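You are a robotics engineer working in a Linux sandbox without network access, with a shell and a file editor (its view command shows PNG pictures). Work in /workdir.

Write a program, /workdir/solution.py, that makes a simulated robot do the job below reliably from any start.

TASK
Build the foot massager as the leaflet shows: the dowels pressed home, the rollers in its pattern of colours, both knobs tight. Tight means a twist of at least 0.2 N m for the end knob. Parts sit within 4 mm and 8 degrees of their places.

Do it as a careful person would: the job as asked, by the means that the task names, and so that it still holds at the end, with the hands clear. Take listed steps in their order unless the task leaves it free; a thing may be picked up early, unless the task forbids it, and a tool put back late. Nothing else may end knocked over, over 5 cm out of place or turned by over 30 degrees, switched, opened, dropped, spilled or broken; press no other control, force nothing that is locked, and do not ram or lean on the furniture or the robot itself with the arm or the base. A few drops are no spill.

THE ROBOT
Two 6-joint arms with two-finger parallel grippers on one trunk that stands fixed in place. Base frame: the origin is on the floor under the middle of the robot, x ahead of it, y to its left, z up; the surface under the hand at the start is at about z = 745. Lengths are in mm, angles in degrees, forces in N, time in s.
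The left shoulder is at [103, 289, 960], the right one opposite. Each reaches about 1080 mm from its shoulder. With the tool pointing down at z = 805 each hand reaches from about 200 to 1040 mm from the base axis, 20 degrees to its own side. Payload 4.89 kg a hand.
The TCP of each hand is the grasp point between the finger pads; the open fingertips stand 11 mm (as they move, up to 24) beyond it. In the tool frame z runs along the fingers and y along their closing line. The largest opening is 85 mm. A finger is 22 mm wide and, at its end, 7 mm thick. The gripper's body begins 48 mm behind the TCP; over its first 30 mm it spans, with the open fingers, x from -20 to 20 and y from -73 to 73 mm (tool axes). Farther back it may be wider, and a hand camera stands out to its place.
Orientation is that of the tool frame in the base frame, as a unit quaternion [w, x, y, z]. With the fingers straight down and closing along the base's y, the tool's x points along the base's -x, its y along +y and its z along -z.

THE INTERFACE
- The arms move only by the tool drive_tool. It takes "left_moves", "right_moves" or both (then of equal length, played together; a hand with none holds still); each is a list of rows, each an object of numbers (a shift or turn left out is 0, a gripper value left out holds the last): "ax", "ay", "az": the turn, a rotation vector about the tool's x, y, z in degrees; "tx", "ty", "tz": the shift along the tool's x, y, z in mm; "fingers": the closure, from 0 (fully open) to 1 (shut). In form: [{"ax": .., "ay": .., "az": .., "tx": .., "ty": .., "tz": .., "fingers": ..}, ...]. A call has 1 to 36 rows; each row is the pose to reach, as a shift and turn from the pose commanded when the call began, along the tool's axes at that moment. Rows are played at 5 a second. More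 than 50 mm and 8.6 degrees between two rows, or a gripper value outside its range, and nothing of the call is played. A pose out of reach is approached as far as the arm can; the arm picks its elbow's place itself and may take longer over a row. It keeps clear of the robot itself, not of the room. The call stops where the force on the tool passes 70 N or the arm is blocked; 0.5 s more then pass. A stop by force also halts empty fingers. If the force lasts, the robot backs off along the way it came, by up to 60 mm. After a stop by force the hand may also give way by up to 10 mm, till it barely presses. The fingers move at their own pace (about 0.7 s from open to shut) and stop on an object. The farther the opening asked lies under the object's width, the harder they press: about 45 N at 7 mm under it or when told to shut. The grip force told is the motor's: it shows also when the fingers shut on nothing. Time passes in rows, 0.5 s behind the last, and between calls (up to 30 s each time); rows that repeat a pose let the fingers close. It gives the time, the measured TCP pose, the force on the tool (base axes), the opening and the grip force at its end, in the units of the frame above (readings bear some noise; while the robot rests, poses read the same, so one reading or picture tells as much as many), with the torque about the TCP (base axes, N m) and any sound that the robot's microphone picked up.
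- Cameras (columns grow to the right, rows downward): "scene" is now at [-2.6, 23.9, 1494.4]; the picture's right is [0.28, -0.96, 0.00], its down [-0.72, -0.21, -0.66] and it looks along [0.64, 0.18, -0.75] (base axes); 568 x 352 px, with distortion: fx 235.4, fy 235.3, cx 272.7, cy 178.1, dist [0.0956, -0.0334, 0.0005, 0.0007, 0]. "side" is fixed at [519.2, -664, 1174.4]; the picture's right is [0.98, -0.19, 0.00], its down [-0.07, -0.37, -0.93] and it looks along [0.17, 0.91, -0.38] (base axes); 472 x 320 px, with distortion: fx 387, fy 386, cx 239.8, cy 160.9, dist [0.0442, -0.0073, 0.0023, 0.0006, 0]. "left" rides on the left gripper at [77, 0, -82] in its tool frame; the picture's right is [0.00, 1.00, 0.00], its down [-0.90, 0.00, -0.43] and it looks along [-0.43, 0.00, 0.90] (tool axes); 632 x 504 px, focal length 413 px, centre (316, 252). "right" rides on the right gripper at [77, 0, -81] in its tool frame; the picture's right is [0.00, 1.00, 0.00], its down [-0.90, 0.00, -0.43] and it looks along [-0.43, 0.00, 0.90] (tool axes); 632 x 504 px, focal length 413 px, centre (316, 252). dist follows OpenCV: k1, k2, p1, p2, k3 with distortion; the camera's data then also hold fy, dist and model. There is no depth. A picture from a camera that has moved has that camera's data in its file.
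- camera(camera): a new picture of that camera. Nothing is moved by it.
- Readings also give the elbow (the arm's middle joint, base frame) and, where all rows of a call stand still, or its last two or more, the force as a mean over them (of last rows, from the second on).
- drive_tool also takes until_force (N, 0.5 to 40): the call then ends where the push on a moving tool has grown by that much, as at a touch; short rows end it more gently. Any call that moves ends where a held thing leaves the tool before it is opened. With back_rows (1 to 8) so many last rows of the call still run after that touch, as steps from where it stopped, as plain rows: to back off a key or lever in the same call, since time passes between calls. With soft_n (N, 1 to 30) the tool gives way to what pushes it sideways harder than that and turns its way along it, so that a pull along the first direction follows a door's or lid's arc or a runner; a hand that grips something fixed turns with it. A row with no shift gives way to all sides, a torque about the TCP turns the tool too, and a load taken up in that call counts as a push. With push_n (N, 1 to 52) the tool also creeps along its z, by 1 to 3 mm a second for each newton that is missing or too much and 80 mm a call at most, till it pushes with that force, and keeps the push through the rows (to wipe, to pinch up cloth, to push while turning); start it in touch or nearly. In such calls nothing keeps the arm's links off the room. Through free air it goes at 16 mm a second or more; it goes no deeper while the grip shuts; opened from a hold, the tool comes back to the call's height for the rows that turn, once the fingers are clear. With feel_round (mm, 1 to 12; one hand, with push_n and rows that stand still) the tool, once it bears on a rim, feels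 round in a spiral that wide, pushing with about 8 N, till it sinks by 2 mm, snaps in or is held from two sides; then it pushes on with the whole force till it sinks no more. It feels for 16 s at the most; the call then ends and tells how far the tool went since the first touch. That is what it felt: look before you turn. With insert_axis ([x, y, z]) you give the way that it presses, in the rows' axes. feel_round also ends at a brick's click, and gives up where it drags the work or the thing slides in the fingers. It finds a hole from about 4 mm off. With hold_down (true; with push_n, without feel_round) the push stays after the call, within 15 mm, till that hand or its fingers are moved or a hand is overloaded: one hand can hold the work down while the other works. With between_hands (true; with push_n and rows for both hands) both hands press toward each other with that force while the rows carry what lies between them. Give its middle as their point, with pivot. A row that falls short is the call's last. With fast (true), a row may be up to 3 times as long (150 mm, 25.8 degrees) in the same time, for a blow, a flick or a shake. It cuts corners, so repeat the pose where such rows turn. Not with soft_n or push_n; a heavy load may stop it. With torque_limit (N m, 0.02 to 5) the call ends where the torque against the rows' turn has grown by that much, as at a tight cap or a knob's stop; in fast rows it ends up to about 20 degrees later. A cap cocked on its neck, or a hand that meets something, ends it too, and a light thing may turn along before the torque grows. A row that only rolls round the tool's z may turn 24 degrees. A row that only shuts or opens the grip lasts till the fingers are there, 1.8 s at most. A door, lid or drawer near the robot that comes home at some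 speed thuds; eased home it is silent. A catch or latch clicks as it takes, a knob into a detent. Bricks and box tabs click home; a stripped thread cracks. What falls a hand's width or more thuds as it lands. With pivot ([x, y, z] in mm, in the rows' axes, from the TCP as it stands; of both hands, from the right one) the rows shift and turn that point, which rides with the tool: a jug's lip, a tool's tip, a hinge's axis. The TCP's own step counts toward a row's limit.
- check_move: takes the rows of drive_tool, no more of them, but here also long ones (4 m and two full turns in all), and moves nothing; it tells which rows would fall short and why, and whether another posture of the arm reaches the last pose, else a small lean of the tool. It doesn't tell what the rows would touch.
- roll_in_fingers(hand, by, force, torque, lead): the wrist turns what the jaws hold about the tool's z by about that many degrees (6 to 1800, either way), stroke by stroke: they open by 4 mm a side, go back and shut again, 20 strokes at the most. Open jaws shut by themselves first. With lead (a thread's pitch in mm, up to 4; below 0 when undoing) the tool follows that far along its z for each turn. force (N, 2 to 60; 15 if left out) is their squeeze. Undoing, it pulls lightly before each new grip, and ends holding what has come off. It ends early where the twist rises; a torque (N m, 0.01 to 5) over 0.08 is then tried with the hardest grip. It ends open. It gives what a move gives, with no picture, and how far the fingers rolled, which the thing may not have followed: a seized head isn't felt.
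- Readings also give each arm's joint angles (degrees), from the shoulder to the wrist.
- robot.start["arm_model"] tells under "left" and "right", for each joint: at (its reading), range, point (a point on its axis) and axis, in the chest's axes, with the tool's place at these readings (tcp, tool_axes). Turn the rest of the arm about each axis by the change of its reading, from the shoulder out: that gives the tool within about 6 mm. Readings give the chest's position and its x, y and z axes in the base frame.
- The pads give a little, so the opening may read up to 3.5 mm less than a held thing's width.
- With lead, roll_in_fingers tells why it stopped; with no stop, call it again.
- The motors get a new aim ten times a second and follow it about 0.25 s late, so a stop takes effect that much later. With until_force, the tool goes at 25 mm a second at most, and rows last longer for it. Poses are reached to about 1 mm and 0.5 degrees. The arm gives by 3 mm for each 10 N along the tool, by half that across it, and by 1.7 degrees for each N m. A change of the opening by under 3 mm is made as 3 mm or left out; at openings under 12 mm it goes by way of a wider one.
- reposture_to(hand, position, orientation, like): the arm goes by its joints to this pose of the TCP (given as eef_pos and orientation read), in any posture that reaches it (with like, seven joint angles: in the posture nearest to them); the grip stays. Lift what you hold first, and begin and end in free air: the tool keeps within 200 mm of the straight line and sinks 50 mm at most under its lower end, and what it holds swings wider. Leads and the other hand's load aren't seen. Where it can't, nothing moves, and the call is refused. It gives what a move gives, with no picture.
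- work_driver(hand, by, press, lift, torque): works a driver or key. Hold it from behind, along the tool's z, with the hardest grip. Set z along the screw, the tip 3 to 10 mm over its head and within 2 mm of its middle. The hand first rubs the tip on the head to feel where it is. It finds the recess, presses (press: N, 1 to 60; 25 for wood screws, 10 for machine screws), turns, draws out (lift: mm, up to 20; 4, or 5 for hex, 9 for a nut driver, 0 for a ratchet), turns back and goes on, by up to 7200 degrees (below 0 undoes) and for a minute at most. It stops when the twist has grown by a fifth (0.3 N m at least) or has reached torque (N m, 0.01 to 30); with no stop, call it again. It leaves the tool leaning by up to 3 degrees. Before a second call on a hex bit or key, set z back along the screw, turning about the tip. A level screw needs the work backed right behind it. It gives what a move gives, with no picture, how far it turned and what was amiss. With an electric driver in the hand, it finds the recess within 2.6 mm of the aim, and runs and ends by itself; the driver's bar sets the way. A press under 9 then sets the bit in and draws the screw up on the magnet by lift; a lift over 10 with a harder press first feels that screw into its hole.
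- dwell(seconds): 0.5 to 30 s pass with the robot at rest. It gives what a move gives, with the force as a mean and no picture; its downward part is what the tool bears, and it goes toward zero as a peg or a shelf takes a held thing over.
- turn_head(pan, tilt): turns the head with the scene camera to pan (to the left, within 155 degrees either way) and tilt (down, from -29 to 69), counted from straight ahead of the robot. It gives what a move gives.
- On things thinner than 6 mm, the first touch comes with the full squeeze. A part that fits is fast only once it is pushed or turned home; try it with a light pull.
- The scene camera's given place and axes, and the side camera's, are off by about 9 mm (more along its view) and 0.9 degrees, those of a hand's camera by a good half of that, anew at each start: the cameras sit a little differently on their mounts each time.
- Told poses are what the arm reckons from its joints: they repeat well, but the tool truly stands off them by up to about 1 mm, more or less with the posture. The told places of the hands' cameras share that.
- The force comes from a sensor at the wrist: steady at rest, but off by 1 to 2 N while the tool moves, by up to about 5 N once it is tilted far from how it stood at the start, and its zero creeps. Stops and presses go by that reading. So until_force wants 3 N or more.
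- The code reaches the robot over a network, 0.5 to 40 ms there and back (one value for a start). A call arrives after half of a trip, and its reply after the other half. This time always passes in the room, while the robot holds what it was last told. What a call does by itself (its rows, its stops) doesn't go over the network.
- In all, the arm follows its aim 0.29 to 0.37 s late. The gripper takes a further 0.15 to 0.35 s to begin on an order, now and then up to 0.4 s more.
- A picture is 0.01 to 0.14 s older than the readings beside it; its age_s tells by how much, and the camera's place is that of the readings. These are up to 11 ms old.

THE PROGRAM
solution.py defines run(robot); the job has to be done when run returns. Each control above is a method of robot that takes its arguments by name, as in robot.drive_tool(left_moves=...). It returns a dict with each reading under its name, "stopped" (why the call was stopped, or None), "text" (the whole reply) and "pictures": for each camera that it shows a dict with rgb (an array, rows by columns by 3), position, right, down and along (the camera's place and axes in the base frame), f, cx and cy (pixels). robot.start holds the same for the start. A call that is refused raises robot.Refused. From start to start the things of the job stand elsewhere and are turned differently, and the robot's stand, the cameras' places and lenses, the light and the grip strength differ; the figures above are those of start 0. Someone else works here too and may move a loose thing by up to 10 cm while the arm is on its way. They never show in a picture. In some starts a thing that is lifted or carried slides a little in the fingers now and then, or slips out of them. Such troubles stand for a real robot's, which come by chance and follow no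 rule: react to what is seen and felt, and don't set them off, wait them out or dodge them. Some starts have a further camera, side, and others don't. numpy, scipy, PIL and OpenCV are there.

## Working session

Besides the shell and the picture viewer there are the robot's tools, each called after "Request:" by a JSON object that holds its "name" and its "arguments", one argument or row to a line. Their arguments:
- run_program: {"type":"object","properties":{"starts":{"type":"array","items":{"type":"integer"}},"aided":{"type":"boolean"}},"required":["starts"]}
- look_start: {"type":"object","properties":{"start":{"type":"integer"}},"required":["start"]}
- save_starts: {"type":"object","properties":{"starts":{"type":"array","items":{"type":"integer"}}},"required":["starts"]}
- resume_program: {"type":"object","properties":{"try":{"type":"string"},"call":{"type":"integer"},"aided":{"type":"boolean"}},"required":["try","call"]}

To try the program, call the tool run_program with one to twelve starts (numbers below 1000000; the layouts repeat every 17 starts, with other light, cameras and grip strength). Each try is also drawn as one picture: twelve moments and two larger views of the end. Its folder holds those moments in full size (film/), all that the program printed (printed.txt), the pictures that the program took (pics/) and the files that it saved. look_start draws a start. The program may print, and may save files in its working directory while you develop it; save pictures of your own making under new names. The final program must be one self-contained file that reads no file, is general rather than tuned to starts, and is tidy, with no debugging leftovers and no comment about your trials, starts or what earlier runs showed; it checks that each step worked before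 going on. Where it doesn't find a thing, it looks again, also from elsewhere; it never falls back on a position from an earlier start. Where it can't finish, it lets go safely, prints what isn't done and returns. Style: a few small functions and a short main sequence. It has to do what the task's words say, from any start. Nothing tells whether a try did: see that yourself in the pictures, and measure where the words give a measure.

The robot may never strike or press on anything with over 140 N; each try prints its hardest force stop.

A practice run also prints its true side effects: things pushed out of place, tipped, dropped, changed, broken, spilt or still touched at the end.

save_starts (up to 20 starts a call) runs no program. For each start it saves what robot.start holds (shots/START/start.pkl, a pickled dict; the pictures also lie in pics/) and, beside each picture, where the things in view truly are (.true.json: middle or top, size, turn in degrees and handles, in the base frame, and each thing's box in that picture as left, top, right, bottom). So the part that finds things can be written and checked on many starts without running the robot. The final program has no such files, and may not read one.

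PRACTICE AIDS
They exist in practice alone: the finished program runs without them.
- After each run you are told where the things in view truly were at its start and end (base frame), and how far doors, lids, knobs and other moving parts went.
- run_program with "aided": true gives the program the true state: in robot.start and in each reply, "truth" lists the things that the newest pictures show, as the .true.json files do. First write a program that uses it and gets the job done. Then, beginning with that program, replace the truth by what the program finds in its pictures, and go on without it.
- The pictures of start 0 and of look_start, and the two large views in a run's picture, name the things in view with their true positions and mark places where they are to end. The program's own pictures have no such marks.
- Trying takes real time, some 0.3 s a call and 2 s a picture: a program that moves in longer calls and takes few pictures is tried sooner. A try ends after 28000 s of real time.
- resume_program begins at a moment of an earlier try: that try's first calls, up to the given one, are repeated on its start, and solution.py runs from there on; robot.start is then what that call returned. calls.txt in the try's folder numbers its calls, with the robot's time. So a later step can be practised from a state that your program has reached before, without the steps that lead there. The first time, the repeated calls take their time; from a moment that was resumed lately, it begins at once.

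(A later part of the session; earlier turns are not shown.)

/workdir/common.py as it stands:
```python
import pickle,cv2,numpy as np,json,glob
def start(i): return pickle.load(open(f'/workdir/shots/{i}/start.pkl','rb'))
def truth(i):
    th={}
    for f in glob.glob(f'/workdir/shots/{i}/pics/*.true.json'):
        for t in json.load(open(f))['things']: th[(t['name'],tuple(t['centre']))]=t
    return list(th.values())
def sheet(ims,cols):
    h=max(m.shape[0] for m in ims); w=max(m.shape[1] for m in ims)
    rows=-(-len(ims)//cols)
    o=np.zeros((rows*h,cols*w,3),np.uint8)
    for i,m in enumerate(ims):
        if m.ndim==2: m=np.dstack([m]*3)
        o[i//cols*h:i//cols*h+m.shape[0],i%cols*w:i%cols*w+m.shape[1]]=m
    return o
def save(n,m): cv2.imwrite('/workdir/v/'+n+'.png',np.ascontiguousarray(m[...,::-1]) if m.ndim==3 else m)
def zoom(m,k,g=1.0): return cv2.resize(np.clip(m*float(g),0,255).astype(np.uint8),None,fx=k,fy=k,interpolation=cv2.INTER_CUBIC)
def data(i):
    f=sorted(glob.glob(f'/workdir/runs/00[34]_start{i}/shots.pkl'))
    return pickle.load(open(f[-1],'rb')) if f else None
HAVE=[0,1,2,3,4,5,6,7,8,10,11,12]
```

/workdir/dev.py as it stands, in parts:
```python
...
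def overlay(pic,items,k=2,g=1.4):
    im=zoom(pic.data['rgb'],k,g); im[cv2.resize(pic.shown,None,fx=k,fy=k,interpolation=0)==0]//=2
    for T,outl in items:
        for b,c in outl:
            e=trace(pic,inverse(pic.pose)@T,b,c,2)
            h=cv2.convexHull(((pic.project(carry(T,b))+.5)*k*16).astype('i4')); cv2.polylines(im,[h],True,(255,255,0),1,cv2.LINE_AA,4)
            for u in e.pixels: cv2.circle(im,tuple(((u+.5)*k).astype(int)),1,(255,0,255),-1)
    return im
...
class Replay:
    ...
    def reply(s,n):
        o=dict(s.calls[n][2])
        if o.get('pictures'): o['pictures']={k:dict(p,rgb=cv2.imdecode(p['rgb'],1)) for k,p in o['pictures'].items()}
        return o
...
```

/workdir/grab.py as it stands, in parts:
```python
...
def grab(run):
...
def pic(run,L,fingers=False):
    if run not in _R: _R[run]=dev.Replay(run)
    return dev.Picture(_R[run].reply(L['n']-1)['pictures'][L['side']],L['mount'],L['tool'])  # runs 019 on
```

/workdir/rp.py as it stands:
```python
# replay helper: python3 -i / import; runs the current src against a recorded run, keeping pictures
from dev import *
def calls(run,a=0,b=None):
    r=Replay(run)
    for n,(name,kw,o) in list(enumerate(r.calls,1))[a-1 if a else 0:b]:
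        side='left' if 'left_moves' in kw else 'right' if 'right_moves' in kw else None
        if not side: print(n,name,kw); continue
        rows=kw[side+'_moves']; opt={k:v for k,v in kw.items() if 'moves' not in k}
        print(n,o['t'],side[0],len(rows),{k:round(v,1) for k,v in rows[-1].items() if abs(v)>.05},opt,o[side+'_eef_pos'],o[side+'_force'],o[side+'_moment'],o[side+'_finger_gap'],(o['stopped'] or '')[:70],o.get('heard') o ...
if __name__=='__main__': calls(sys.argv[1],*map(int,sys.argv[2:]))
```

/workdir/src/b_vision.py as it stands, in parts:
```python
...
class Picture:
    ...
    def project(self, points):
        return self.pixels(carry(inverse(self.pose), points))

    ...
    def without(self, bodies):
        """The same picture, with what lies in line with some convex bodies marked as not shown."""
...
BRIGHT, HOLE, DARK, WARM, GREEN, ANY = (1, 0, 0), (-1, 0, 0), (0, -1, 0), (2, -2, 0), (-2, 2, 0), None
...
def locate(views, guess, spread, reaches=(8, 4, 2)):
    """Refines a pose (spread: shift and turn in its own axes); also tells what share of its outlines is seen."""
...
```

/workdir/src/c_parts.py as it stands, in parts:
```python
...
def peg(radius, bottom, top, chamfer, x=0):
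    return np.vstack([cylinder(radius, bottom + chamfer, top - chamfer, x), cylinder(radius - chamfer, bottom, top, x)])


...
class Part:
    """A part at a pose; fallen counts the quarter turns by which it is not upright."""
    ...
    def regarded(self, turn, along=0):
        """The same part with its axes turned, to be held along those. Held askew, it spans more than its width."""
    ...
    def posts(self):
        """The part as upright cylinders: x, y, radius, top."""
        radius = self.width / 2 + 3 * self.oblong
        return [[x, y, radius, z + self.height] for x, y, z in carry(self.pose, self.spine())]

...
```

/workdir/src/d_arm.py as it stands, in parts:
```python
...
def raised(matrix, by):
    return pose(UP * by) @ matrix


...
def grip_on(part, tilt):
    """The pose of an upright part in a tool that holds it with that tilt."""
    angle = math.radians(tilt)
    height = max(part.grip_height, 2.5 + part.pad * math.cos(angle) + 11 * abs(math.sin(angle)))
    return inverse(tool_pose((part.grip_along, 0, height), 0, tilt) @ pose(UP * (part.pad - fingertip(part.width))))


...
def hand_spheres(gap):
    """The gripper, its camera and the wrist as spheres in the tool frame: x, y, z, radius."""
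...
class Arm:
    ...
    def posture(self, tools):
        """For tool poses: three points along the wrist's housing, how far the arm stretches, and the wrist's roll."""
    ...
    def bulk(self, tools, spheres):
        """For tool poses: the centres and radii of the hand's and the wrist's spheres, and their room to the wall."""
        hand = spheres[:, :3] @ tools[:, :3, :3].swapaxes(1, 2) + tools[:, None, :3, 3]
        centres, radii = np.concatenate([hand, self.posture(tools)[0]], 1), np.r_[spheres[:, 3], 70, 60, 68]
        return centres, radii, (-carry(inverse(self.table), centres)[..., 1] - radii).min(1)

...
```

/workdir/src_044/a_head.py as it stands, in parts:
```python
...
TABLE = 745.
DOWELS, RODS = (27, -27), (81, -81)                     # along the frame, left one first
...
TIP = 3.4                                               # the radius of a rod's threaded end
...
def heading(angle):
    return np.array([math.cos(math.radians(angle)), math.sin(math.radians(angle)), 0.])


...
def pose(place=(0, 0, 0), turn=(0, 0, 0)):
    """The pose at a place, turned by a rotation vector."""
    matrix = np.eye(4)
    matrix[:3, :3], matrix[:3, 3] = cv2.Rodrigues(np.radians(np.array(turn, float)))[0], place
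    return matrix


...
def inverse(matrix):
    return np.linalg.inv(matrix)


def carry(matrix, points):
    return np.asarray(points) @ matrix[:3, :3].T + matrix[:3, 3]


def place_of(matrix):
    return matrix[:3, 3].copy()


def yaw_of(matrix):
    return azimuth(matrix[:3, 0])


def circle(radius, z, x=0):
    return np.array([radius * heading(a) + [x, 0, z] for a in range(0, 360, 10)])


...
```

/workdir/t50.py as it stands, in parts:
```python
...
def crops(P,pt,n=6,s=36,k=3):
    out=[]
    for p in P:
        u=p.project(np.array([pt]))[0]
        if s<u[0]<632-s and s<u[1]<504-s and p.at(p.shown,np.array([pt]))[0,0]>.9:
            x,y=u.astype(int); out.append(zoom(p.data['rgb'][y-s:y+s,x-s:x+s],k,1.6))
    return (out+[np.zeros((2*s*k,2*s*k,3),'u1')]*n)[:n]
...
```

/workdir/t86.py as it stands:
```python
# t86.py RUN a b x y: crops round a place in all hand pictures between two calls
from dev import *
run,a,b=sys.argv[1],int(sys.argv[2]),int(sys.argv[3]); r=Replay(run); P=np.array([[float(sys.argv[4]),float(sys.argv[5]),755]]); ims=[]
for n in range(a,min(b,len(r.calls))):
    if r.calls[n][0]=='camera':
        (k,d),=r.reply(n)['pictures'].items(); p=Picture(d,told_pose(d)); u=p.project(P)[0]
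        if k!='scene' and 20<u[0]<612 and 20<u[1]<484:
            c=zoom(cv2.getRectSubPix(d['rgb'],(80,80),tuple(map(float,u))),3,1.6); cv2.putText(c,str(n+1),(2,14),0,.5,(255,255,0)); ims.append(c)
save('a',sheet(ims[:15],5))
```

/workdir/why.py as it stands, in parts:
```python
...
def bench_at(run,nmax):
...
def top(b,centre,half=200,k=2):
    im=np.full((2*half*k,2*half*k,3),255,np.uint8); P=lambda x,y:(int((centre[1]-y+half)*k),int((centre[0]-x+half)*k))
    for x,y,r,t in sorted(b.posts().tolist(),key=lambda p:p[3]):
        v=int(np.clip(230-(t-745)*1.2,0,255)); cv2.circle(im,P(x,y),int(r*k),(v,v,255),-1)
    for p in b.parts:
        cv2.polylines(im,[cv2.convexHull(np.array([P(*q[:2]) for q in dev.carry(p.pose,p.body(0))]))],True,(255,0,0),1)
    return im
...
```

View /workdir/runs/049_start217/film.png

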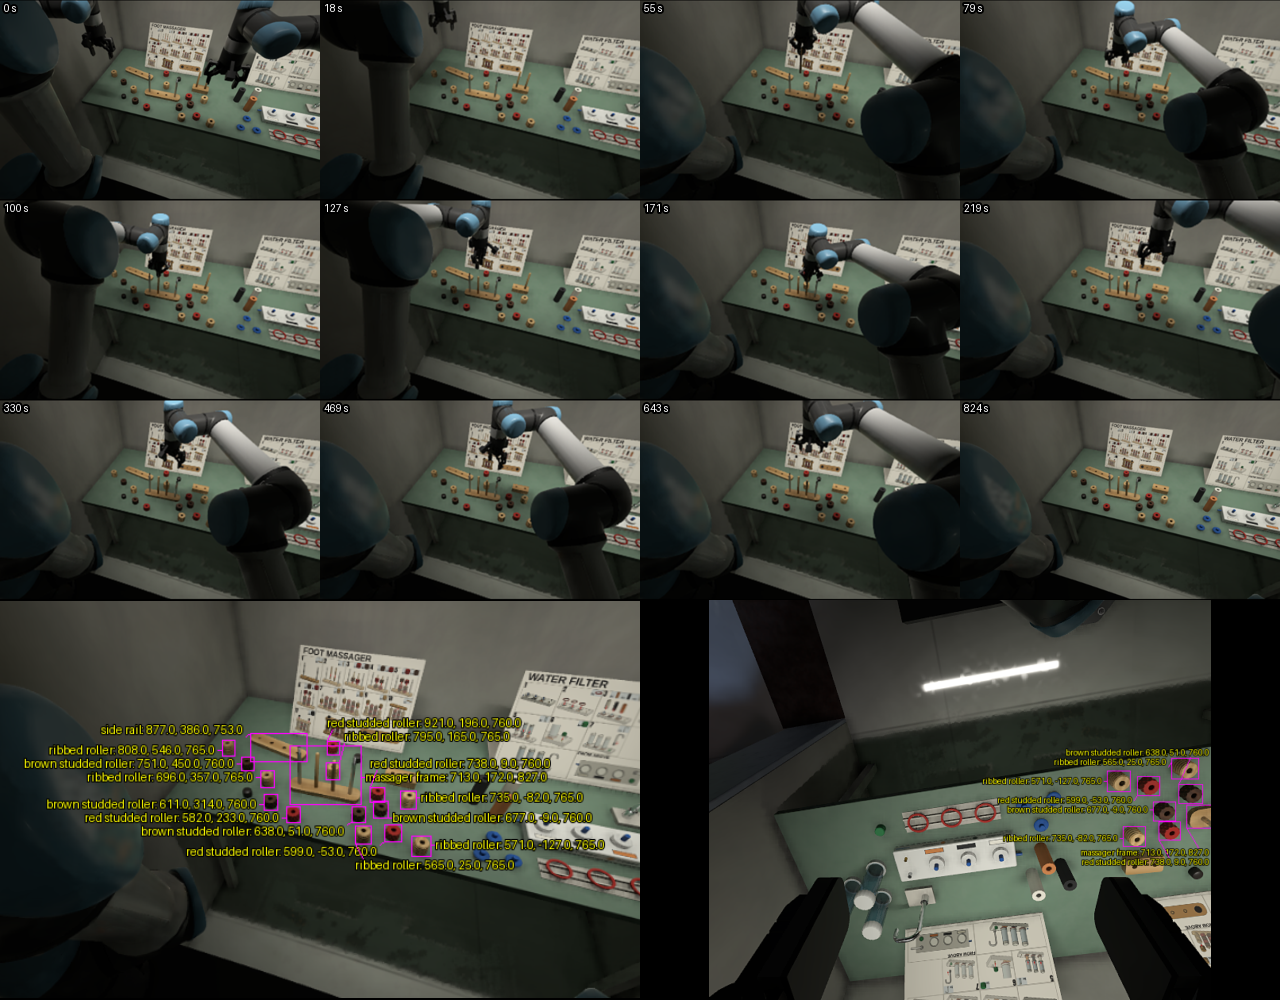

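```bash
cd /workdir; cat > t91.py <<'EOF'
# t91.py RUN n...: hand pictures of calls
from dev import *
r=Replay(sys.argv[1]); ims=[]
for n in map(int,sys.argv[2:]):
    while r.calls[n-1][0]!='camera': n-=1
    (k,d),=r.reply(n-1)['pictures'].items(); c=zoom(d['rgb'],1,1.4); cv2.putText(c,str(n),(2,14),0,.5,(255,255,0)); ims.append(c)
save('a',sheet(ims,2))
EOF
python3 t91.py 049_start217 124 153 182 210; python3 rp.py 049_start217 104 124 | cut -c1-210; echo; sed -n '6,150p' runs/049_start213/log.txt | cut -c1-130 | grep -v -E "press|pinch" | head -120
```

```text
104 164.8 r 2 {'tx': 0.3, 'ty': 0.6, 'tz': -0.4, 'ax': 0.2, 'ay': 0.2, 'az': -0.2} {} [711.9, 145.6, 901.2] [-1.1, -0.2, -0.8] [0.03, -0.16, -0.03] 11.5  
105 167.5 r 13 {'tx': 2.3, 'ty': -0.7, 'tz': 16.6, 'ax': -0.2, 'ay': 0.1, 'az': -0.2} {'until_force': 14} [712.3, 145.4, 895.9] [-0.2, -0.9, 0.1] [0.09, -0.06, 0.0] 11.5 stopped in row 11 (right hand): the forc
106 camera {'camera': 'right'}
107 168.6 r 2 {'tx': -0.5, 'ty': -0.4, 'tz': -4.5, 'ax': 0.4, 'ay': -0.4, 'az': 0.2} {} [712.2, 145.5, 900.1] [0.5, -0.5, -0.5] [0.06, 0.07, -0.02] 11.5  
108 169.6 r 2 {'tx': 0.9, 'ty': 0.9, 'tz': -0.4, 'ax': 0.2, 'az': -0.2} {} [711.2, 145.2, 901.2] [-0.5, -0.4, -0.4] [0.04, -0.07, -0.03] 11.5  
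109 170.6 r 2 {'tx': 0.2, 'ty': 0.4, 'tz': 0.8, 'ax': -0.3, 'ay': -0.2, 'az': -0.2} {} [711.2, 145.6, 899.5] [-0.3, -0.6, -0.1] [0.06, -0.04, -0.01] 11.5  
110 171.7 r 2 {'tx': 0.2, 'ty': 0.1, 'tz': -0.9, 'ax': 0.2, 'az': 0.3} {} [710.9, 145.5, 900.7] [-0.4, 0.1, -0.5] [-0.01, -0.06, -0.02] 11.5  
111 172.7 r 2 {'tx': 0.1, 'tz': 0.3, 'ax': -0.5, 'ay': 0.2, 'az': -0.1} {} [711.0, 145.4, 900.7] [0.1, -0.4, -1.0] [0.06, 0.02, 0.0] 11.5  
112 175.2 r 12 {'tx': 2.4, 'ty': 0.1, 'tz': 16.1, 'ax': 0.2, 'az': 0.3} {'until_force': 14} [710.6, 145.7, 896.4] [0.2, 0.3, 0.6] [-0.01, -0.02, -0.03] 11.5 stopped in row 10 (right hand): the force on the tool
113 camera {'camera': 'right'}
114 176.3 r 2 {'tx': -0.5, 'ty': -0.4, 'tz': -4.0, 'ax': 0.2, 'ay': -0.1, 'az': -0.2} {} [711.0, 144.3, 900.2] [-0.5, 0.1, -0.4] [-0.04, -0.08, -0.04] 11.5  
115 177.3 r 2 {'tx': -2.4, 'ty': -2.1, 'tz': 0.1, 'ax': 0.2, 'ay': -0.2, 'az': -0.2} {} [713.7, 145.5, 900.2] [0.0, -0.3, -0.7] [0.02, -0.02, -0.02] 11.5  
116 178.3 r 2 {'tx': 0.3, 'ty': -1.0, 'tz': -0.2, 'ax': -0.6, 'az': 0.5} {} [714.0, 144.5, 900.2] [0.0, 0.6, -0.5] [-0.08, -0.01, -0.03] 11.5  
117 179.4 r 2 {'tx': -0.2, 'ty': -0.1, 'tz': -0.2, 'ax': 0.4, 'ay': 0.1, 'az': -0.2} {} [714.2, 144.3, 900.5] [0.1, 0.6, -0.3] [-0.09, 0.02, -0.03] 11.5  
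118 182.0 r 12 {'tx': 2.2, 'ty': 0.3, 'tz': 15.9, 'ay': -0.1, 'az': -0.2} {'until_force': 14} [714.0, 144.6, 892.4] [-0.4, 0.0, -3.4] [0.02, -0.01, 0.0] 12.0 stopped in row 10 (right hand): the force on the too
119 184.0 r 7 {'tx': 1.1, 'ty': -0.1, 'tz': 7.9, 'ax': 0.2, 'ay': -0.1, 'az': 0.3} {'until_force': 18} [714.3, 144.7, 892.2] [-1.0, -1.4, 9.2] [-0.04, 0.22, 0.01] 12.0  
120 185.8 r 2 {} {} [714.2, 144.7, 892.2] [0.1, -0.6, -0.1] [0.09, 0.02, -0.01] 26.4  
121 187.2 r 4 {'tx': -13.4, 'ty': -0.2, 'tz': -91.8} {} [714.2, 144.7, 978.9] [1.0, 0.4, 0.1] [-0.08, 0.15, -0.03] 26.4  
122 188.2 r 2 {'tx': -0.9, 'tz': -6.0} {} [714.2, 144.8, 984.8] [0.5, -0.5, 0.2] [0.05, 0.07, -0.02] 26.4  
123 189.9 r 2 {'tx': -25.1, 'ty': 1.4, 'tz': 3.5, 'ay': 1.3} {} [731.2, 163.2, 984.9] [0.4, 0.3, -0.9] [-0.05, 0.04, -0.02] 85.2  
124 camera {'camera': 'right'}

 cost 14.0
 pick dowel 0 [762.33 -74.42 749.  ] right [38. -0.]
  seen 0.89 [0.54 1.25 0.  ]
  gap 11.6 [-0.2  0.4  0.3 -0.  -0.   0.3]
  grip dowel 0.75 [-0.  -0.   0.  -0.2  0.2 -0. ]
  frame 0.91 [-0.4 -2.   0.6 -0.1] truth None
 put [43. -0.] at [620.95 205.04 752.29]
  gauge -0.4 [0.3 0.6 0.4]
  grip dowel 0.87 [ 0.  -0.1  0.4 -0.2  0.5  0. ]
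  try True [ 0.2 -0.   5.4 -0.1 -0.1 -0. ] z 12.7 [ 0.6  0.5 -3.3]
  try True [ 0.3 -0.2  5.4 -0.2  0.  -0. ] z 12.7 [-0.9 -0.3 11.8]
  frame 0.66 [-0.1  0.3 -0.5  0.1] truth None
  on 0.2 [-0.3  0.2 -0.4 -0.4 -0.2  0. ]
SETBACK 55 a dowel part did not stay in its place
  planks [(array([620.14, 177.53, 744.73]), np.float64(0.71)), (array([774.91, 206.51, 742.72]), np.float64(0.42))]
  strays [(array([744., -80., 771.]), 1, 0.35), (array([595., 144., 758.]), 1, 0.34), (array([744., -80., 771.]), 1, 0.34), (array
  survey {'rail': 1, 'stand': 1, 'dowel': 1, 'red': 4, 'ribbed': 6, 'brown': 4, 'knob': 2}
  frame 0.72 [-0.1  1.1  0.4 -0.1] truth None
  on 0.2 [-0.4  0.3 -0.3 -0.3  0.5  0. ]
 cost 21.0
 pick dowel 0 [ 769.82 -127.65  749.  ] right [ 7. -7.]
  seen 0.88 [-0.5   0.23  0.  ]
  gap 11.6 [ 1.2 -0.8 -0.3 -0.4 -0.5 -0.2]
  grip dowel 0.92 [-0.  -0.8  0.   0.1 -0.2  0. ]
  frame 0.82 [ 1.  -0.3  0.2  0.1] truth None
 put [43. -7.] at [620.59 205.46 752.38]
  gauge 0.4 [1.  0.9 0.5]
  grip dowel 0.81 [ 0.  -0.6 -0.4  0.   1.5  0. ]
  try True [ 1.3 -0.5  8.8 -0.2 -0.4 -0.4] z 16.2 [-0.1  0.8  1.1]
  grip dowel 0.84 [ 0.  -0.6 -0.4  0.1  4.1 -0. ]
  try True [ 0.8 -0.5  8.9 -0.4 -0.2 -0.2] z 16.3 [0.8 0.5 0.3]
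  grip dowel 0.81 [ 0.  -0.7 -0.4  0.1  4.3  0. ]
  try True [ 0.8 -1.1  8.7 -0.3 -0.3 -0.2] z 16.1 [0.6 0.9 0.7]
  grip dowel 0.77 [ 0.  -0.6 -0.4  0.1  4.6  0. ]
  try True [-0.9 -1.   8.8 -0.4  0.2  0.3] z 16.2 [0.6 0.5 0.7]
  grip dowel 0.78 [ 0.  -0.6 -0.4  0.1  4.7  0. ]
  try True [ 1.  -1.   8.6 -0.3 -0.4  0.3] z 16.0 [0.6 0.4 0.8]
  grip dowel 0.78 [ 0.  -0.7 -0.4  0.1  4.7  0. ]
  try True [-1.  -0.6  8.9 -0.3  0.2 -0.2] z 16.3 [0.5 0.8 1. ]
  grip dowel 0.78 [ 0.  -0.6 -0.4  0.   4.8  0. ]
  try True [ 0.6 -1.2  8.6 -0.3  0.  -0.2] z 16.0 [0.6 0.8 0.5]
  grip dowel 0.77 [ 0.  -0.6 -0.4  0.   4.9  0. ]
  try True [ 0.9 -0.8  8.6 -0.5 -0.3 -0.2] z 16.0 [0.7 0.5 0.9]
  grip dowel 0.75 [ 0.  -0.6 -0.4  0.   4.9  0. ]
  try True [ 0.8 -1.2  8.5 -0.4 -0.1  0.2] z 15.9 [0.6 0.2 0.6]
  grip dowel 0.79 [ 0.  -0.7 -0.4  0.1  5.   0. ]
  try True [ 0.5 -0.6  8.4 -0.3 -0.1 -0.2] z 15.8 [0.4 0.8 0.9]
  grip dowel 0.81 [ 0.  -0.6 -0.4 -0.   5.1  0. ]
  try True [ 1.  -2.2  8.6 -0.6 -0.1  0.3] z 16.0 [0.8 0.5 0.6]
  grip dowel 0.83 [ 0.  -0.7 -0.4  0.1  5.1 -0. ]
  try True [ 0.3  0.   8.7  0.   0.1 -0.1] z 16.1 [0.8 0.3 0.6]
  grip dowel 0.79 [ 0.  -0.6 -0.4  0.   5.1  0. ]
  try True [-0.1 -2.8  8.5 -0.8 -0.1  0. ] z 15.9 [0.3 0.7 0.3]
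  grip dowel 0.76 [ 0.  -0.6 -0.4  0.1  5.3  0. ]
SETBACK 181 a dowel part would not go on
  grip dowel 0.95 [ 0.  -0.8 -0.4  0.1  5.2  0. ]
  grip dowel 0.94 [ 0.  -0.8 -0.4  0.1  5.2  0. ]
  grip dowel 0.92 [ 0.  -0.8 -0.4  0.1  5.2  0. ]
  grip dowel 0.96 [ 0.  -0.6 -0.4  0.   5.2  0. ]
  grip dowel 0.89 [ 0.  -0.7 -0.4  0.1  5.3  0. ]
  grip dowel 0.94 [ 0.  -0.8 -0.4  0.1  5.2  0. ]
  planks [(array([774.84, 205.97, 743.88]), np.float64(0.54)), (array([630.66, 183.4 , 744.75]), np.float64(0.73))]
  strays [(array([763., 244., 756.]), 1, 0.4), (array([763., 245., 756.]), 1, 0.4), (array([765., 252., 756.]), 1, 0.39), (array([
  survey {'rail': 1, 'stand': 1, 'red': 4, 'ribbed': 6, 'brown': 4, 'knob': 2}
  grip dowel 0.88 [ 0.  -0.8 -0.4  0.1  5.2  0. ]
  frame 0.78 [-0.4 -1.2  0.6 -0. ] truth None
 put [38. -7.] at [635.18 209.63 752.37]
  gauge -0.3 [0.4 0.8 0.7]
  grip dowel 0.87 [-0.  -0.6  0.3 -0.1  5.4  0. ]
  try True [-0.6 -0.4  9.3 -0.2  0.3  0.2] z 16.7 [0.5 0.6 0.5]
  grip dowel 0.85 [-0.  -0.8  0.3  0.1  5.6 -0. ]
  try True [ 0.5 -1.9  9.3 -0.8 -0.2  0.1] z 16.7 [0.2 0.8 0.6]
  grip dowel 0.92 [-0.  -0.8  0.3  0.   5.7 -0. ]
  try True [ 0.5 -0.4  9.2 -0.2 -0.1  0. ] z 16.6 [0.2 1.  0.6]
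  grip dowel 0.88 [-0.  -0.8  0.3  0.1  5.7 -0. ]
  try True [ 0.4 -0.2  9.2 -0.1 -0.1  0.1] z 16.6 [0.5 0.8 0.9]
  grip dowel 0.87 [-0.  -0.8  0.3  0.1  5.7 -0. ]
  try True [-0.3 -0.2  9.3 -0.2  0.   0. ] z 16.7 [0.4 0.6 0.6]
  grip dowel 0.89 [-0.  -0.8  0.3  0.1  5.7 -0. ]
  try True [-0.2  0.4  9.4 -0.1 -0.   0.1] z 16.8 [0.4 0.6 0.5]
  grip dowel 0.89 [-0.  -0.8  0.3  0.2  5.8 -0. ]
  try True [ 0.2 -0.2  9.3 -0.1  0.1  0. ] z 16.7 [0.4 0.4 1.3]
  grip dowel 0.89 [-0.  -0.9  0.3  0.2  5.8 -0. ]
  try True [ 0.4 -0.3  9.2 -0.1 -0.  -0.2] z 16.6 [-0.2  1.1  0.7]
  grip dowel 0.9 [-0.  -0.9  0.3  0.2  5.8 -0. ]
  try True [ 0.2 -0.1  9.2 -0.1  0.  -0.2] z 16.6 [0.  0.5 1. ]
  grip dowel 0.9 [-0.  -0.9  0.3  0.2  5.9 -0. ]
  try True [-0.7 -1.3  9.2 -0.4  0.1 -0. ] z 16.6 [0.4 0.5 0.9]
  grip dowel 0.93 [-0.  -0.9  0.3  0.2  5.9 -0. ]
  try True [-0.1 -0.9  9.1 -0.4  0.2  0.1] z 16.5 [ 0.2 -0.3  0.8]
  grip dowel 0.86 [-0.  -0.9  0.3  0.2  5.9 -0. ]
  try True [ 0.2 -0.9  9.3 -0.4  0.1 -0. ] z 16.7 [0.3 0.1 0.6]
  grip dowel 0.89 [-0.  -0.8  0.3  0.1  6.  -0. ]
  try True [ 0.   0.1  9.2 -0.  -0.   0.1] z 16.6 [0.2 0.6 0.9]
  grip dowel 0.84 [-0.  -0.8  0.3  0.1  6.  -0. ]
SETBACK 281 a dowel part would not go on
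  grip dowel 0.97 [-0.  -0.9  0.3  0.2  5.9 -0. ]
  grip dowel 1.0 [-0.  -0.8  0.3  0.1  5.9 -0. ]
  grip dowel 0.95 [-0.  -0.8  0.3  0.1  5.9 -0. ]
  grip dowel 0.98 [-0.  -0.7  0.3  0.1  5.9 -0. ]
  grip dowel 0.97 [-0.  -0.7  0.3  0.1  5.9 -0. ]
  grip dowel 0.99 [-0.  -0.8  0.3  0.1  5.9 -0. ]
  planks [(array([773.96, 206.22, 743.67]), np.float64(0.42)), (array([624.1 , 192.39, 744.04]), np.float64(0.62))]
  strays [(array([745., -81., 770.]), 1, 0.37), (array([595., 131., 759.]), 1, 0.35), (array([747., -98., 770.]), 1, 0.34), (array
  survey {'rail': 1, 'stand': 1, 'red': 4, 'ribbed': 6, 'brown': 4, 'knob': 2}
  grip dowel 0.97 [-0.  -0.7  0.3  0.1  5.9 -0. ]
  frame 0.83 [-0.  -0.7  1.3 -0.7] truth None
 put [40. -7.] at [627.22 219.2  752.35]
  gauge 2.2 [0.6 0.3 0.9]
  grip dowel 0.9 [-0.  -0.7 -2.2 -0.   5.8 -0. ]
  try True [ 1.7 -0.9  4.2 -0.2 -0.4 -0.1] z 11.5 [-1.1  0.2 11. ]
  try True [ 1.6 -0.7  2.8 -0.1 -0.5 -0.1] z 10.1 [ 0.9  0.2 21.3]
  frame 0.8 [-0.2 -1.  -0.3 -0.1] truth None
  on 0.88 [-0.4  0.4  0.1  0.9  0.7 -0. ]
  touch [ 0.2  -0.02  4.69] [-0.2 -0.7  1. ]
   ! 339 559 drive_tool snap 
STEP dowel [-27.   0.   7.] call 358 t 586.0
SETBACK 358 no dowel part was found
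  planks [(array([624.79, 191.98, 743.26]), np.float64(0.81)), (array([774.9 , 205.87, 742.83]), np.float64(0.46))]
  strays [(array([475., 210., 745.]), 1, 0.9), (array([601., 169., 754.]), 1, 0.48), (array([601., 170., 754.]), 1, 0.48), (array(
```

View /workdir/v/a.png

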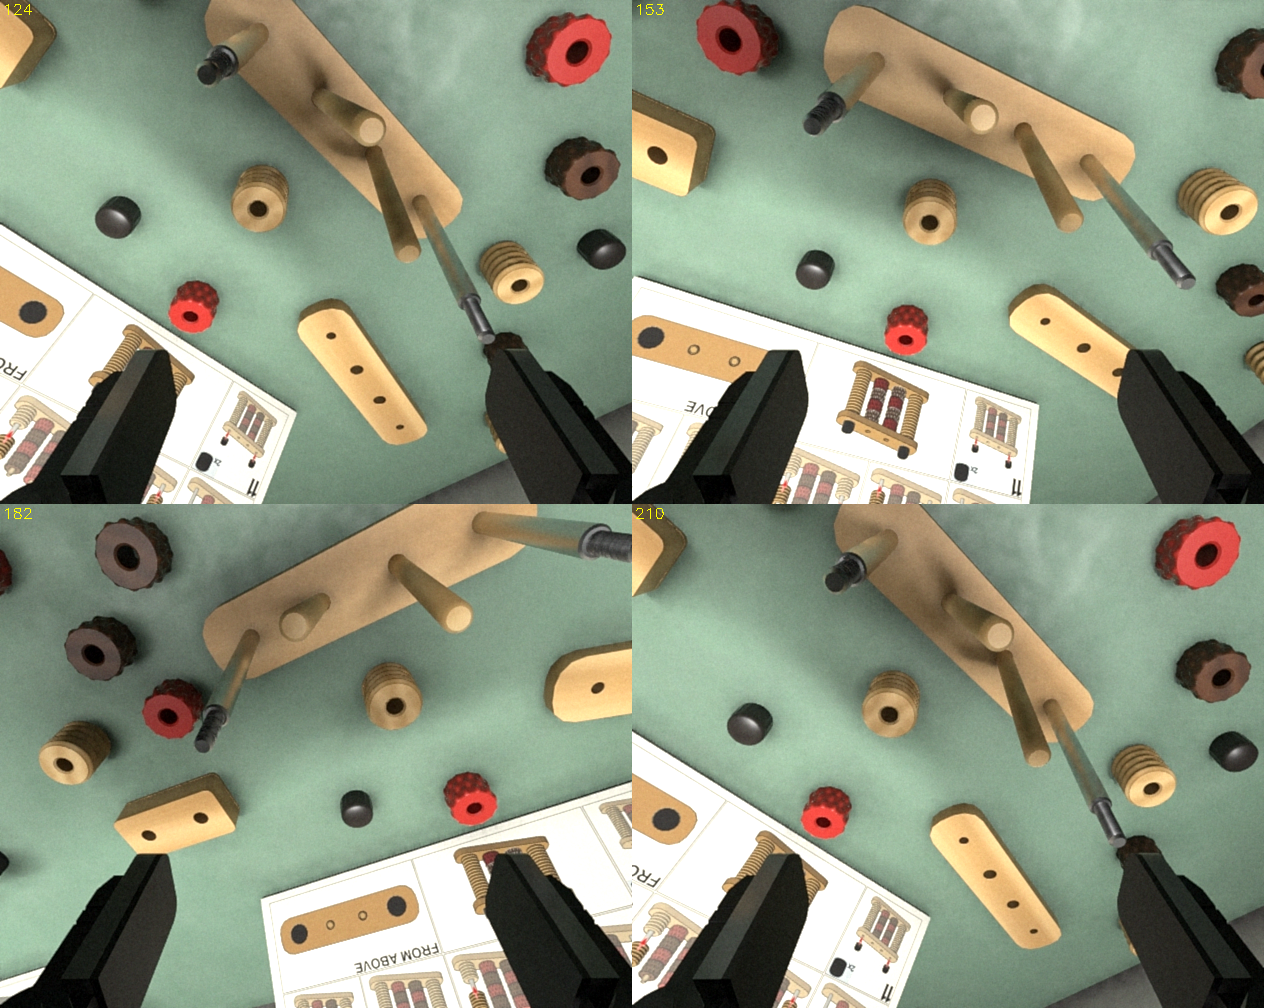

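```bash
cd /workdir; grep -n -E "STEP|SETBACK" runs/049_start219/log.txt | cut -c1-80 | tail -12; sed -n '/STEP rail/,/STEP knob/p' runs/049_start219/log.txt | grep -v grip | cut -c1-130 | head -90; echo; tac runs/049_start216/log.txt | sed '/STEP/q' | tac | cut -c1-150 | head -32; cat t68.py
```

```text
150:STEP brown [-27.   0. 106.] call 310 t 508.7
161:STEP ribbed [81.  0. 16.] call 331 t 546.3
172:STEP ribbed [-81.   0.  16.] call 351 t 584.9
183:STEP ribbed [81.  0. 56.] call 368 t 615.0
189:SETBACK 375 a ribbed part slipped out of the fingers
204:STEP ribbed [-81.   0.  56.] call 427 t 717.7
215:STEP ribbed [81.  0. 96.] call 445 t 749.1
226:STEP ribbed [-81.   0.  96.] call 463 t 783.8
237:STEP rail [  0.   0. 138.] call 483 t 821.6
372:SETBACK 872 a rail part slipped out of the fingers
392:STEP knob [ 81.   0. 154.] call 929 t 1349.6
429:STEP knob [-81.   0. 154.] call 1009 t 1550.4
STEP rail [  0.   0. 138.] call 483 t 821.6
  pinch 12.0 [1.  0.5 0.3]
  pinch 12.0 [ 1.1 -0.1 -0.4]
  pinch 12.0 [ 0.5  0.5 -0.4]
  pinch 12.0 [0.8 1.3 0.2]
 cost 52.0
 pick rail 0 [921.69 164.22 745.  ] left [-90.  -0.]
  seen 0.96 [0.61 0.07 0.  ]
  gap 54.0 [ 0.3  0.2 -0.4  0.  -0.2 -0.2]
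  frame 0.58 [ 1.2 -0.2  0.5 -0. ] truth None
 put [-73.  -0.] at [745.42 151.44 883.9 ]
  try True [ 1.   0.7 25.   0.  -0.5 -0.1] z 163.9 [0.5 0.  0.5]
  try True [-0.  -0.3 11.3 -0.4  0.1 -0.1] z 150.2 [0.5 0.5 0.9]
  try True [ 0.7  0.  10.9  0.1 -0.4 -0.1] z 149.8 [0.  1.2 1.4]
  try True [ 0.2 -0.4 25.2 -0.4 -0.4 -0.1] z 164.1 [ 0.1  0.5 -0.3]
  try True [ 0.1  0.2 11.4 -0.1  0.1 -0.1] z 150.3 [0.8 0.5 0.4]
  try True [ 0.1  0.3  9.2 -0.1 -0.3 -0.1] z 148.1 [ 0.5  0.7 -0.7]
  try True [-0.6  0.2 25.2 -0.2 -0.3 -0.5] z 164.1 [ 0.8  0.5 -1.6]
  try True [-0.5  0.3 24.4 -0.2 -0.4  0.1] z 163.3 [-0.3  1.2 -0.3]
  try True [ 0.2  0.3 25.2  0.3 -0.4  0.1] z 164.1 [0.5 0.5 0.3]
  try True [ 0.2  0.2 11.4  0.3  0.   0.1] z 150.3 [0.7 0.3 0.2]
  try True [ 0.7  0.1 10.  -0.1 -0.4  0. ] z 148.9 [0.  0.1 0.3]
  try True [-0.4 -0.3 25.3  0.  -0.2  0.1] z 164.2 [ 0.4  0.3 -0.7]
  try True [ 0.2 -0.3 25.9  0.2  0.1 -0.1] z 164.8 [-0.6  0.2 -0.1]
  try True [-0.1 -0.1 26.4 -0.3  0.2 -0.2] z 165.3 [ 0.8 -0.1 -0.4]
  try True [ 0.2  0.2 25.5  0.3 -0.4 -0.2] z 164.4 [ 1.2  0.  -1. ]
  try True [ 0.1  0.4 25.6 -0.2 -0.2  0.4] z 164.5 [0.9 1.  1.7]
  try True [ 0.4  0.2 25.3  0.2 -0.4 -0.2] z 164.2 [ 1.2 -0.5  1. ]
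  try True [ 0.1 -0.1 25.2 -0.3 -0.3 -0.1] z 164.1 [ 0.6  0.1 -0.6]
  try True [ 0.5 -0.  23.7  0.3  0.1  0.1] z 162.6 [ 1.3  0.6 -1.5]
  try True [ 0.5  0.4 25.1 -0.2 -0.5 -0.3] z 164.0 [0.3 0.1 0.4]
  try True [-0.  -0.7 25.1 -0.8 -0.6  0.2] z 164.0 [0.5 0.4 0.8]
  try True [-0.  -0.5 26.1 -0.1  0.1 -0.3] z 165.0 [ 0.5 -0.2 -1.4]
  try True [ 0.6 -0.4 25.5 -0.1 -0.3 -0. ] z 164.4 [ 0.5  0.3 -0.5]
  try True [ 0.2 -0.4 26.1 -0.1  0.  -0. ] z 165.0 [ 1.4  0.2 -1.3]
  try True [ 0.1 -0.4 25.3 -0.1 -0.5 -0.2] z 164.2 [0.7 0.2 0.2]
  try True [-0.2  0.4 11.6 -0.2  0.2 -0.3] z 150.5 [ 0.5 -0.3  0.4]
  try True [ 0.2  0.6 10.8 -0.4 -0.1 -0.3] z 149.7 [-0.4  0.6  0.7]
  try True [ 0.2  0.2 24.8 -0.7 -0.1  0.2] z 163.7 [ 1.1  0.1 -0.3]
  try True [-0.   0.2 25.3 -0.6 -0.5  0.1] z 164.2 [ 0.4 -0.1  0.3]
  try True [ 0.1  0.4 25.4 -0.2 -0.6 -0.4] z 164.3 [ 0.7 -0.1 -0.2]
  try True [-0.2 -0.2 25.7 -0.2 -0.3  0.1] z 164.6 [0.  1.2 0.5]
  try True [ 0.1 -0.5 24.4 -0.6  0.1 -0.1] z 163.3 [ 1.3 -0.1 -0.9]
  try True [ 0.3 -0.2 25.2 -0.8 -0.5 -0. ] z 164.1 [ 0.8  0.3 -0.4]
  try True [-0.9  0.7 24.4 -0.2  0.   0. ] z 163.3 [ 1.2  0.7 -1.3]
  try True [ 0.2 -0.  26.  -0.2  0.   0. ] z 164.9 [ 1.5  1.1 -1.8]
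  try True [ 0.1 -0.1 25.9 -0.8 -0.1 -0. ] z 164.8 [ 0.5  0.4 -1.4]
  try True [ 0.5 -0.3 25.9 -0.8 -0.2 -0. ] z 164.8 [ 0.   0.7 -0.6]
  try True [ 0.   0.2 25.2 -0.2 -0.5 -0.1] z 164.1 [0.7 1.  0.1]
  try True [ 0.7 -0.  10.6 -0.7 -0.9 -0.2] z 149.5 [0.7 0.1 0.6]
  try True [ 0.4 -0.  10.2 -0.4 -0.1 -0.1] z 149.1 [ 1.4 -1.2 -1.2]
  try True [ 0.5 -0.1 25.4 -0.6  0.  -0.1] z 164.3 [0.5 1.  1.5]
  try True [ 0.  -0.6 26.4 -0.8  0.1 -0.2] z 165.3 [ 1.3  0.9 -1.3]
  try True [ 0.7 -0.3 25.3 -0.8 -0.5  0.3] z 164.2 [ 1.3  0.9 -0.5]
  try True [-0.2  0.  25.9 -0.6 -0.1 -0.2] z 164.8 [ 0.9  1.1 -0.7]
  try True [ 0.5  0.1 25.4 -0.  -0.2  0.2] z 164.3 [0.9 0.9 0.4]
  try True [-0.   0.2 25.4 -0.5 -0.4 -0.1] z 164.3 [ 1.1  0.4 -0.6]
  try True [ 0.5 -0.5 25.  -0.5 -0.6 -0.1] z 164.0 [0.9 0.6 0.3]
  try True [ 0.2 -0.3 25.9 -0.3 -0.2  0.4] z 164.8 [ 0.5  1.  -0.6]
  try True [-0.8  0.  25.5 -0.5 -0.2 -0.1] z 164.4 [-0.3  0.7  0.9]
  try True [ 0.5 -0.  25.8 -0.3  0.1 -0.1] z 164.7 [ 0.3  0.9 -0.9]
  try True [-0.1  0.5 24.1 -0.3  0.4 -0. ] z 163.0 [ 0.7  0.  -1.3]
  try True [ 0.8  0.3 25.1 -0.3 -0.7 -0. ] z 164.0 [1.2 0.7 0.8]
  try True [ 0.4  0.3 25.5 -0.2 -0.2 -0.1] z 164.4 [ 1.   0.7 -0.3]
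  try True [ 0.4 -0.1 25.8 -0.6  0.  -0.1] z 164.7 [ 1.6  0.2 -1.1]
  try True [ 0.   0.1 25.2 -0.6 -0.5 -0.3] z 164.1 [0.8 0.1 0.2]
  try True [ 0.1 -0.1 25.4 -0.1 -0.3  0.3] z 164.3 [0.5 1.2 1.3]
  try True [-0.7 -0.8 24.9 -0.7 -0.   0.2] z 163.8 [ 0.8  1.1 -1.1]
  try True [-0.4 -0.1 25.4 -0.2 -0.2  0.3] z 164.3 [ 0.4  0.6 -0.7]
  try True [-0.2  0.1 28.8 -0.2  0.  -0.2] z 167.7 [0.7 0.9 1.2]
  try True [ 0.7 -0.  25.4 -0.9 -0.4  0.3] z 164.3 [1.4 0.4 0.1]
  try True [ 0.7 -0.1 25.5 -0.5 -0.3 -0.2] z 164.4 [1.4 1.4 1. ]
  try True [ 0.6 -0.2 25.1 -0.4 -0.5  0.3] z 164.0 [ 1.   0.8 -0.4]
   ! 872 1258 drive_tool thud stopped in row 5 (left hand): the held thing left the tool; the commanded pose is now the measured o
SETBACK 872 a rail part slipped out of the fingers
  planks [(array([907.68, 169.53, 745.04]), np.float64(0.43)), (array([745.04, 152.02, 744.21]), np.float64(0.73))]
  survey {'rail': 1, 'stand': 1, 'knob': 2}
  frame 0.26 [-0.4  0.4  0.4  0.1] truth None
  frame 0.62 [-0.9  0.5  1.4  0.2] truth None
  on 0.09 [-0.1 -0.7 -0.1  0.   0.   0. ]
 cost 36.0
 pick rail 0 [907.65 169.14 745.  ] left [-90.  -7.]
  seen 0.99 [0.35 0.94 0.  ]
  gap 54.0 [ 0.   0.1 -0.5 -0.  -0.  -0.2]
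  frame 0.62 [ 1.8 -1.  -0.2  0.1] truth None
 put [-72.  -7.] at [745.32 153.05 883.41]
  try True [-0.3  0.  -0.4 -0.2 -0.2 -0. ] z 138.1 [ 0.3  0.  -0.1]
  try False [-0.1  0.1 -0.4 -0.2 -0.2 -0. ] z 138.1 [ 0.  -0.1  4.6]
  frame 1.0 [ 0.4  0.3 -0.6 -0.1] truth None
  on 1.0 [-0. -0. -0.  0.  0. -0.]

STEP ribbed [-81.   0.  96.] call 520 t 861.7
 cost 60.0
 pick ribbed 0 [1018.24 -179.14  745.  ] right [ 15. -28.]
  seen 0.9 [2.34 1.02 0.  ]
  gap 38.4 [-0.1 -0.  -0.6 -0.   0.  -0. ]
   ! 528 883 drive_tool None stopped in row 4 (right hand): the held thing left the tool; the commanded pose is now the measured one
SETBACK 528 a ribbed part slipped out of the fingers
  planks [(array([716.57, 130.91, 743.78]), np.float64(0.72)), (array([914.07, 194.58, 744.5 ]), np.float64(0.37))]
  survey {'rail': 1, 'stand': 1, 'ribbed': 1, 'knob': 2}
  frame 0.6 [ 0.   0.7  1.2 -0.4] truth None
  on 0.25 [ 0.2  0.5  0.1  0.   0.  -0. ]
 cost inf
 relay 0 39.0 0.0 inf inf
SETBACK 560 no ribbed part could be reached
  planks [(array([915.35, 195.43, 743.57]), np.float64(0.36)), (array([716.66, 131.62, 744.45]), np.float64(0.68))]
  survey {'rail': 1, 'stand': 1, 'ribbed': 1, 'knob': 1}
  frame 0.57 [ 0.3 -0.4 -0.4 -1.3] truth None
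  on 0.11 [ 0.1  0.1 -0.   0.   0.   0. ]
 cost inf
 relay 0 39.0 0.0 inf inf
SETBACK 598 no ribbed part could be reached
  planks [(array([914.56, 195.38, 743.66]), np.float64(0.37)), (array([716.22, 131.29, 743.7 ]), np.float64(0.68))]
  survey {'rail': 1, 'stand': 1, 'ribbed': 1, 'knob': 2}
  frame 0.57 [ 0.3 -1.2  0.2 -1.2] truth None
  on 0.13 [ 0.1  0.4 -0.1  0.   0.  -0. ]
 cost inf
 relay 0 39.0 0.0 inf inf
SETBACK 638 no ribbed part could be reached
  planks [(array([914.62, 194.66, 743.47]), np.float64(0.39)), (array([716.24, 131.09, 743.54]), np.float64(0.7))]
  survey {'rail': 1, 'stand': 1, 'ribbed': 1, 'knob': 2}
  frame 0.56 [-0.3  0.   2.  -0.1] truth None
  on 0.2 [-0.1  0.6 -0.   0.   0.  -0. ]
from why import *
g,r,b=bench_at(sys.argv[1],int(sys.argv[2])); globals().update({k:v for k,v in g.items() if not k.startswith('__') and k!='print'})
part=[p for p in b.parts if p.kind==sys.argv[3]][0]
for arm in b.arms:
  for turn in (0,90,180,270):
    q=part.regarded(turn); out=[]
    for tilt in (-28,-14,-7,0,14,35):
        tool=q.pose@inverse(grip_on(q,tilt)); tools=tool[None]; sp=hand_spheres(q.width+14); posts=b.posts(ignoring=q)
        housing,stretch,roll=arm.posture(tools); centres,radii,wall=arm.bulk(tools,sp)
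        aside = np.linalg.norm(centres[:, :, None, :2] - posts[:, :2], axis=-1) - posts[:, 2]
        apart = np.hypot(np.maximum(aside, 0), np.maximum(centres[..., 2:] - posts[:, 3], 0)) - radii[:, None]
        out.append('%d: room %.0f str %.0f roll %.0f oth %.0f'%(tilt,apart.min(),stretch[0],roll[0],np.linalg.norm(housing - arm.base * (1, -1, 1), axis=-1).min()))
    print(arm.side,round(yaw_of(q.pose)),' | '.join(out))
print(r.start['arm_model'].keys())
```

```bash
cd /workdir; cat grab.py | head -3 >/dev/null; cat > t92.py <<'EOF'
# t92.py RUN: peg tops (triangulated, frame coordinates) in the rail's aiming pictures
from grab import *
from dev import *
for run in sys.argv[1:]:
    Ls=[L for L in grab(run) if L['held']=='rail' and L['fn']=='aim']
    groups=[]
    for L in Ls:
        if groups and L['n']-groups[-1][-1]['n']<8: groups[-1].append(L)
        else: groups.append([L])
    for G in groups:
        P=[pic(run,L).without([carry(L['tool']@L['grip'],Part('rail',pose()).body(2))]) for L in G]; F=G[0]['frame']; o=[]
        for x,body in [(x,peg(TIP,141,164,.8)) for x in RODS]+[(x,peg(6,138,150,2)) for x in DOWELS]:
            f,s=max((locate([(p,[(body,ANY)]+[(circle(4,150),BRIGHT)]*(x in DOWELS)) for p in P],F@pose((x+dx,dy,0)),(3,3,1,0,0,0),(8,4,2)) for dx in (-3,0,3) for dy in (-3,0,3)),key=lambda f:f[1])
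            o.append((place_of(inverse(F)@f)-(x,0,0),s))
        a,b=o[0][0],o[1][0]
        print(run,G[0]['n'],len(G),'rods',a.round(1),b.round(1),'dowels rel',*[f'{(d-(a*(81+x)+b*(81-x))/162).round(1)} {s:.2f}' for (d,s),x in zip(o[2:],DOWELS)],flush=True)
EOF
timeout 550 python3 t92.py 049_start219
```

```text
Setback: the fingers missed a red part
Setback: a ribbed part slipped out of the fingers
Setback: a rail part slipped out of the fingers
049_start219 517 4 rods [ 1.8 -0.9  0. ] [ 2.7 -1.2  0.5] dowels rel [-1.3  0.3 -0.8] 0.75 [-2.1  1.7 -0.6] 0.70
049_start219 911 4 rods [ 2.3 -1.7 -0.9] [ 3.2 -1.3  0.4] dowels rel [-0.1 -0.1  0.1] 0.72 [-2.4  1.  -0.5] 0.64
```

```bash
cd /workdir
export OMP_NUM_THREADS=1 OPENBLAS_NUM_THREADS=1
nohup python3 t92.py 047_start104 047_start105 047_start203 047_start220 048_start204 048_start205 048_start206 048_start209 048_start210 049_start212 > o1.txt 2>&1 &
timeout 500 python3 - <<'EOF'
from why import *
g,r,b=bench_at('049_start216',560); globals().update({k:v for k,v in g.items() if not k.startswith('__') and k!='print'})
part=[p for p in b.parts if p.kind=='ribbed'][0]; print(part.place,part.fallen,yaw_of(part.pose),part.share,part.leans)
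best=min(b.map.pictures,key=lambda p:np.linalg.norm(p.project(part.place)-(316,170)))
save('a',sheet([top(b,part.place,125),dev.overlay(best,[(part.pose,part.outlines)],1)],2))
arm=b.arms[1]
for turn in range(0,360,15):
    q=part.regarded(turn); out=[]
    if heading(yaw_of(q.pose))[0]<.5: continue
    for tilt in (-21,-28,-35,-42,-50,-57):
        tool=q.pose@inverse(grip_on(q,tilt)); tools=np.array([tool,raised(tool,TABLE+240-tool[2,3])]); sp=hand_spheres(q.span+14); posts=b.posts(ignoring=q)
        housing,stretch,roll=arm.posture(tools); centres,radii,wall=arm.bulk(tools,sp)
        aside = np.linalg.norm(centres[:, :, None, :2] - posts[:, :2], axis=-1) - posts[:, 2]
        apart = np.hypot(np.maximum(aside, 0), np.maximum(centres[..., 2:] - posts[:, 3], 0)) - radii[:, None]
        out.append('%d: room %.0f str %.0f/%.0f'%(tilt,apart[0].min(),*stretch))
    print(round(yaw_of(q.pose)),round(q.span),' | '.join(out))
EOF
```

```text
[1057.69 -203.19  745.  ] 1 -32.889980869265 0.9745762711864406 False
-33 39 -21: room 41 str 853/881 | -28: room 19 str 837/861 | -35: room 2 str 825/843 | -42: room -9 str 816/828 | -50: room -4 str 812/814 | -57: room 5 str 813/808
-18 48 -21: room 33 str 838/866 | -28: room 9 str 819/842 | -35: room -17 str 803/819 | -42: room -42 str 791/801 | -50: room -40 str 784/784 | -57: room -30 str 783/775
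-3 54 -21: room 30 str 829/857 | -28: room 5 str 807/829 | -35: room -21 str 788/804 | -42: room -46 str 774/783 | -50: room -43 str 764/764 | -57: room -42 str 761/752
12 56 -21: room 33 str 826/853 | -28: room 9 str 802/824 | -35: room -20 str 782/798 | -42: room -50 str 767/776 | -50: room -70 str 756/755 | -57: room -70 str 752/742
27 54 -21: room 32 str 828/856 | -28: room 9 str 805/828 | -35: room -17 str 785/802 | -42: room -42 str 770/780 | -50: room -56 str 759/760 | -57: room -60 str 756/748
42 49 -21: room 37 str 837/866 | -28: room 15 str 815/840 | -35: room -7 str 797/816 | -42: room -36 str 784/796 | -50: room -63 str 774/777 | -57: room -63 str 772/766
57 40 -21: room 45 str 851/881 | -28: room 25 str 833/860 | -35: room 4 str 818/840 | -42: room -22 str 807/822 | -50: room -44 str 798/805 | -57: room -52 str 796/795
-48 48 -21: room 46 str 872/901 | -28: room 31 str 861/887 | -35: room 15 str 853/873 | -42: room -2 str 847/862 | -50: room -21 str 845/852 | -57: room -26 str 848/846
```

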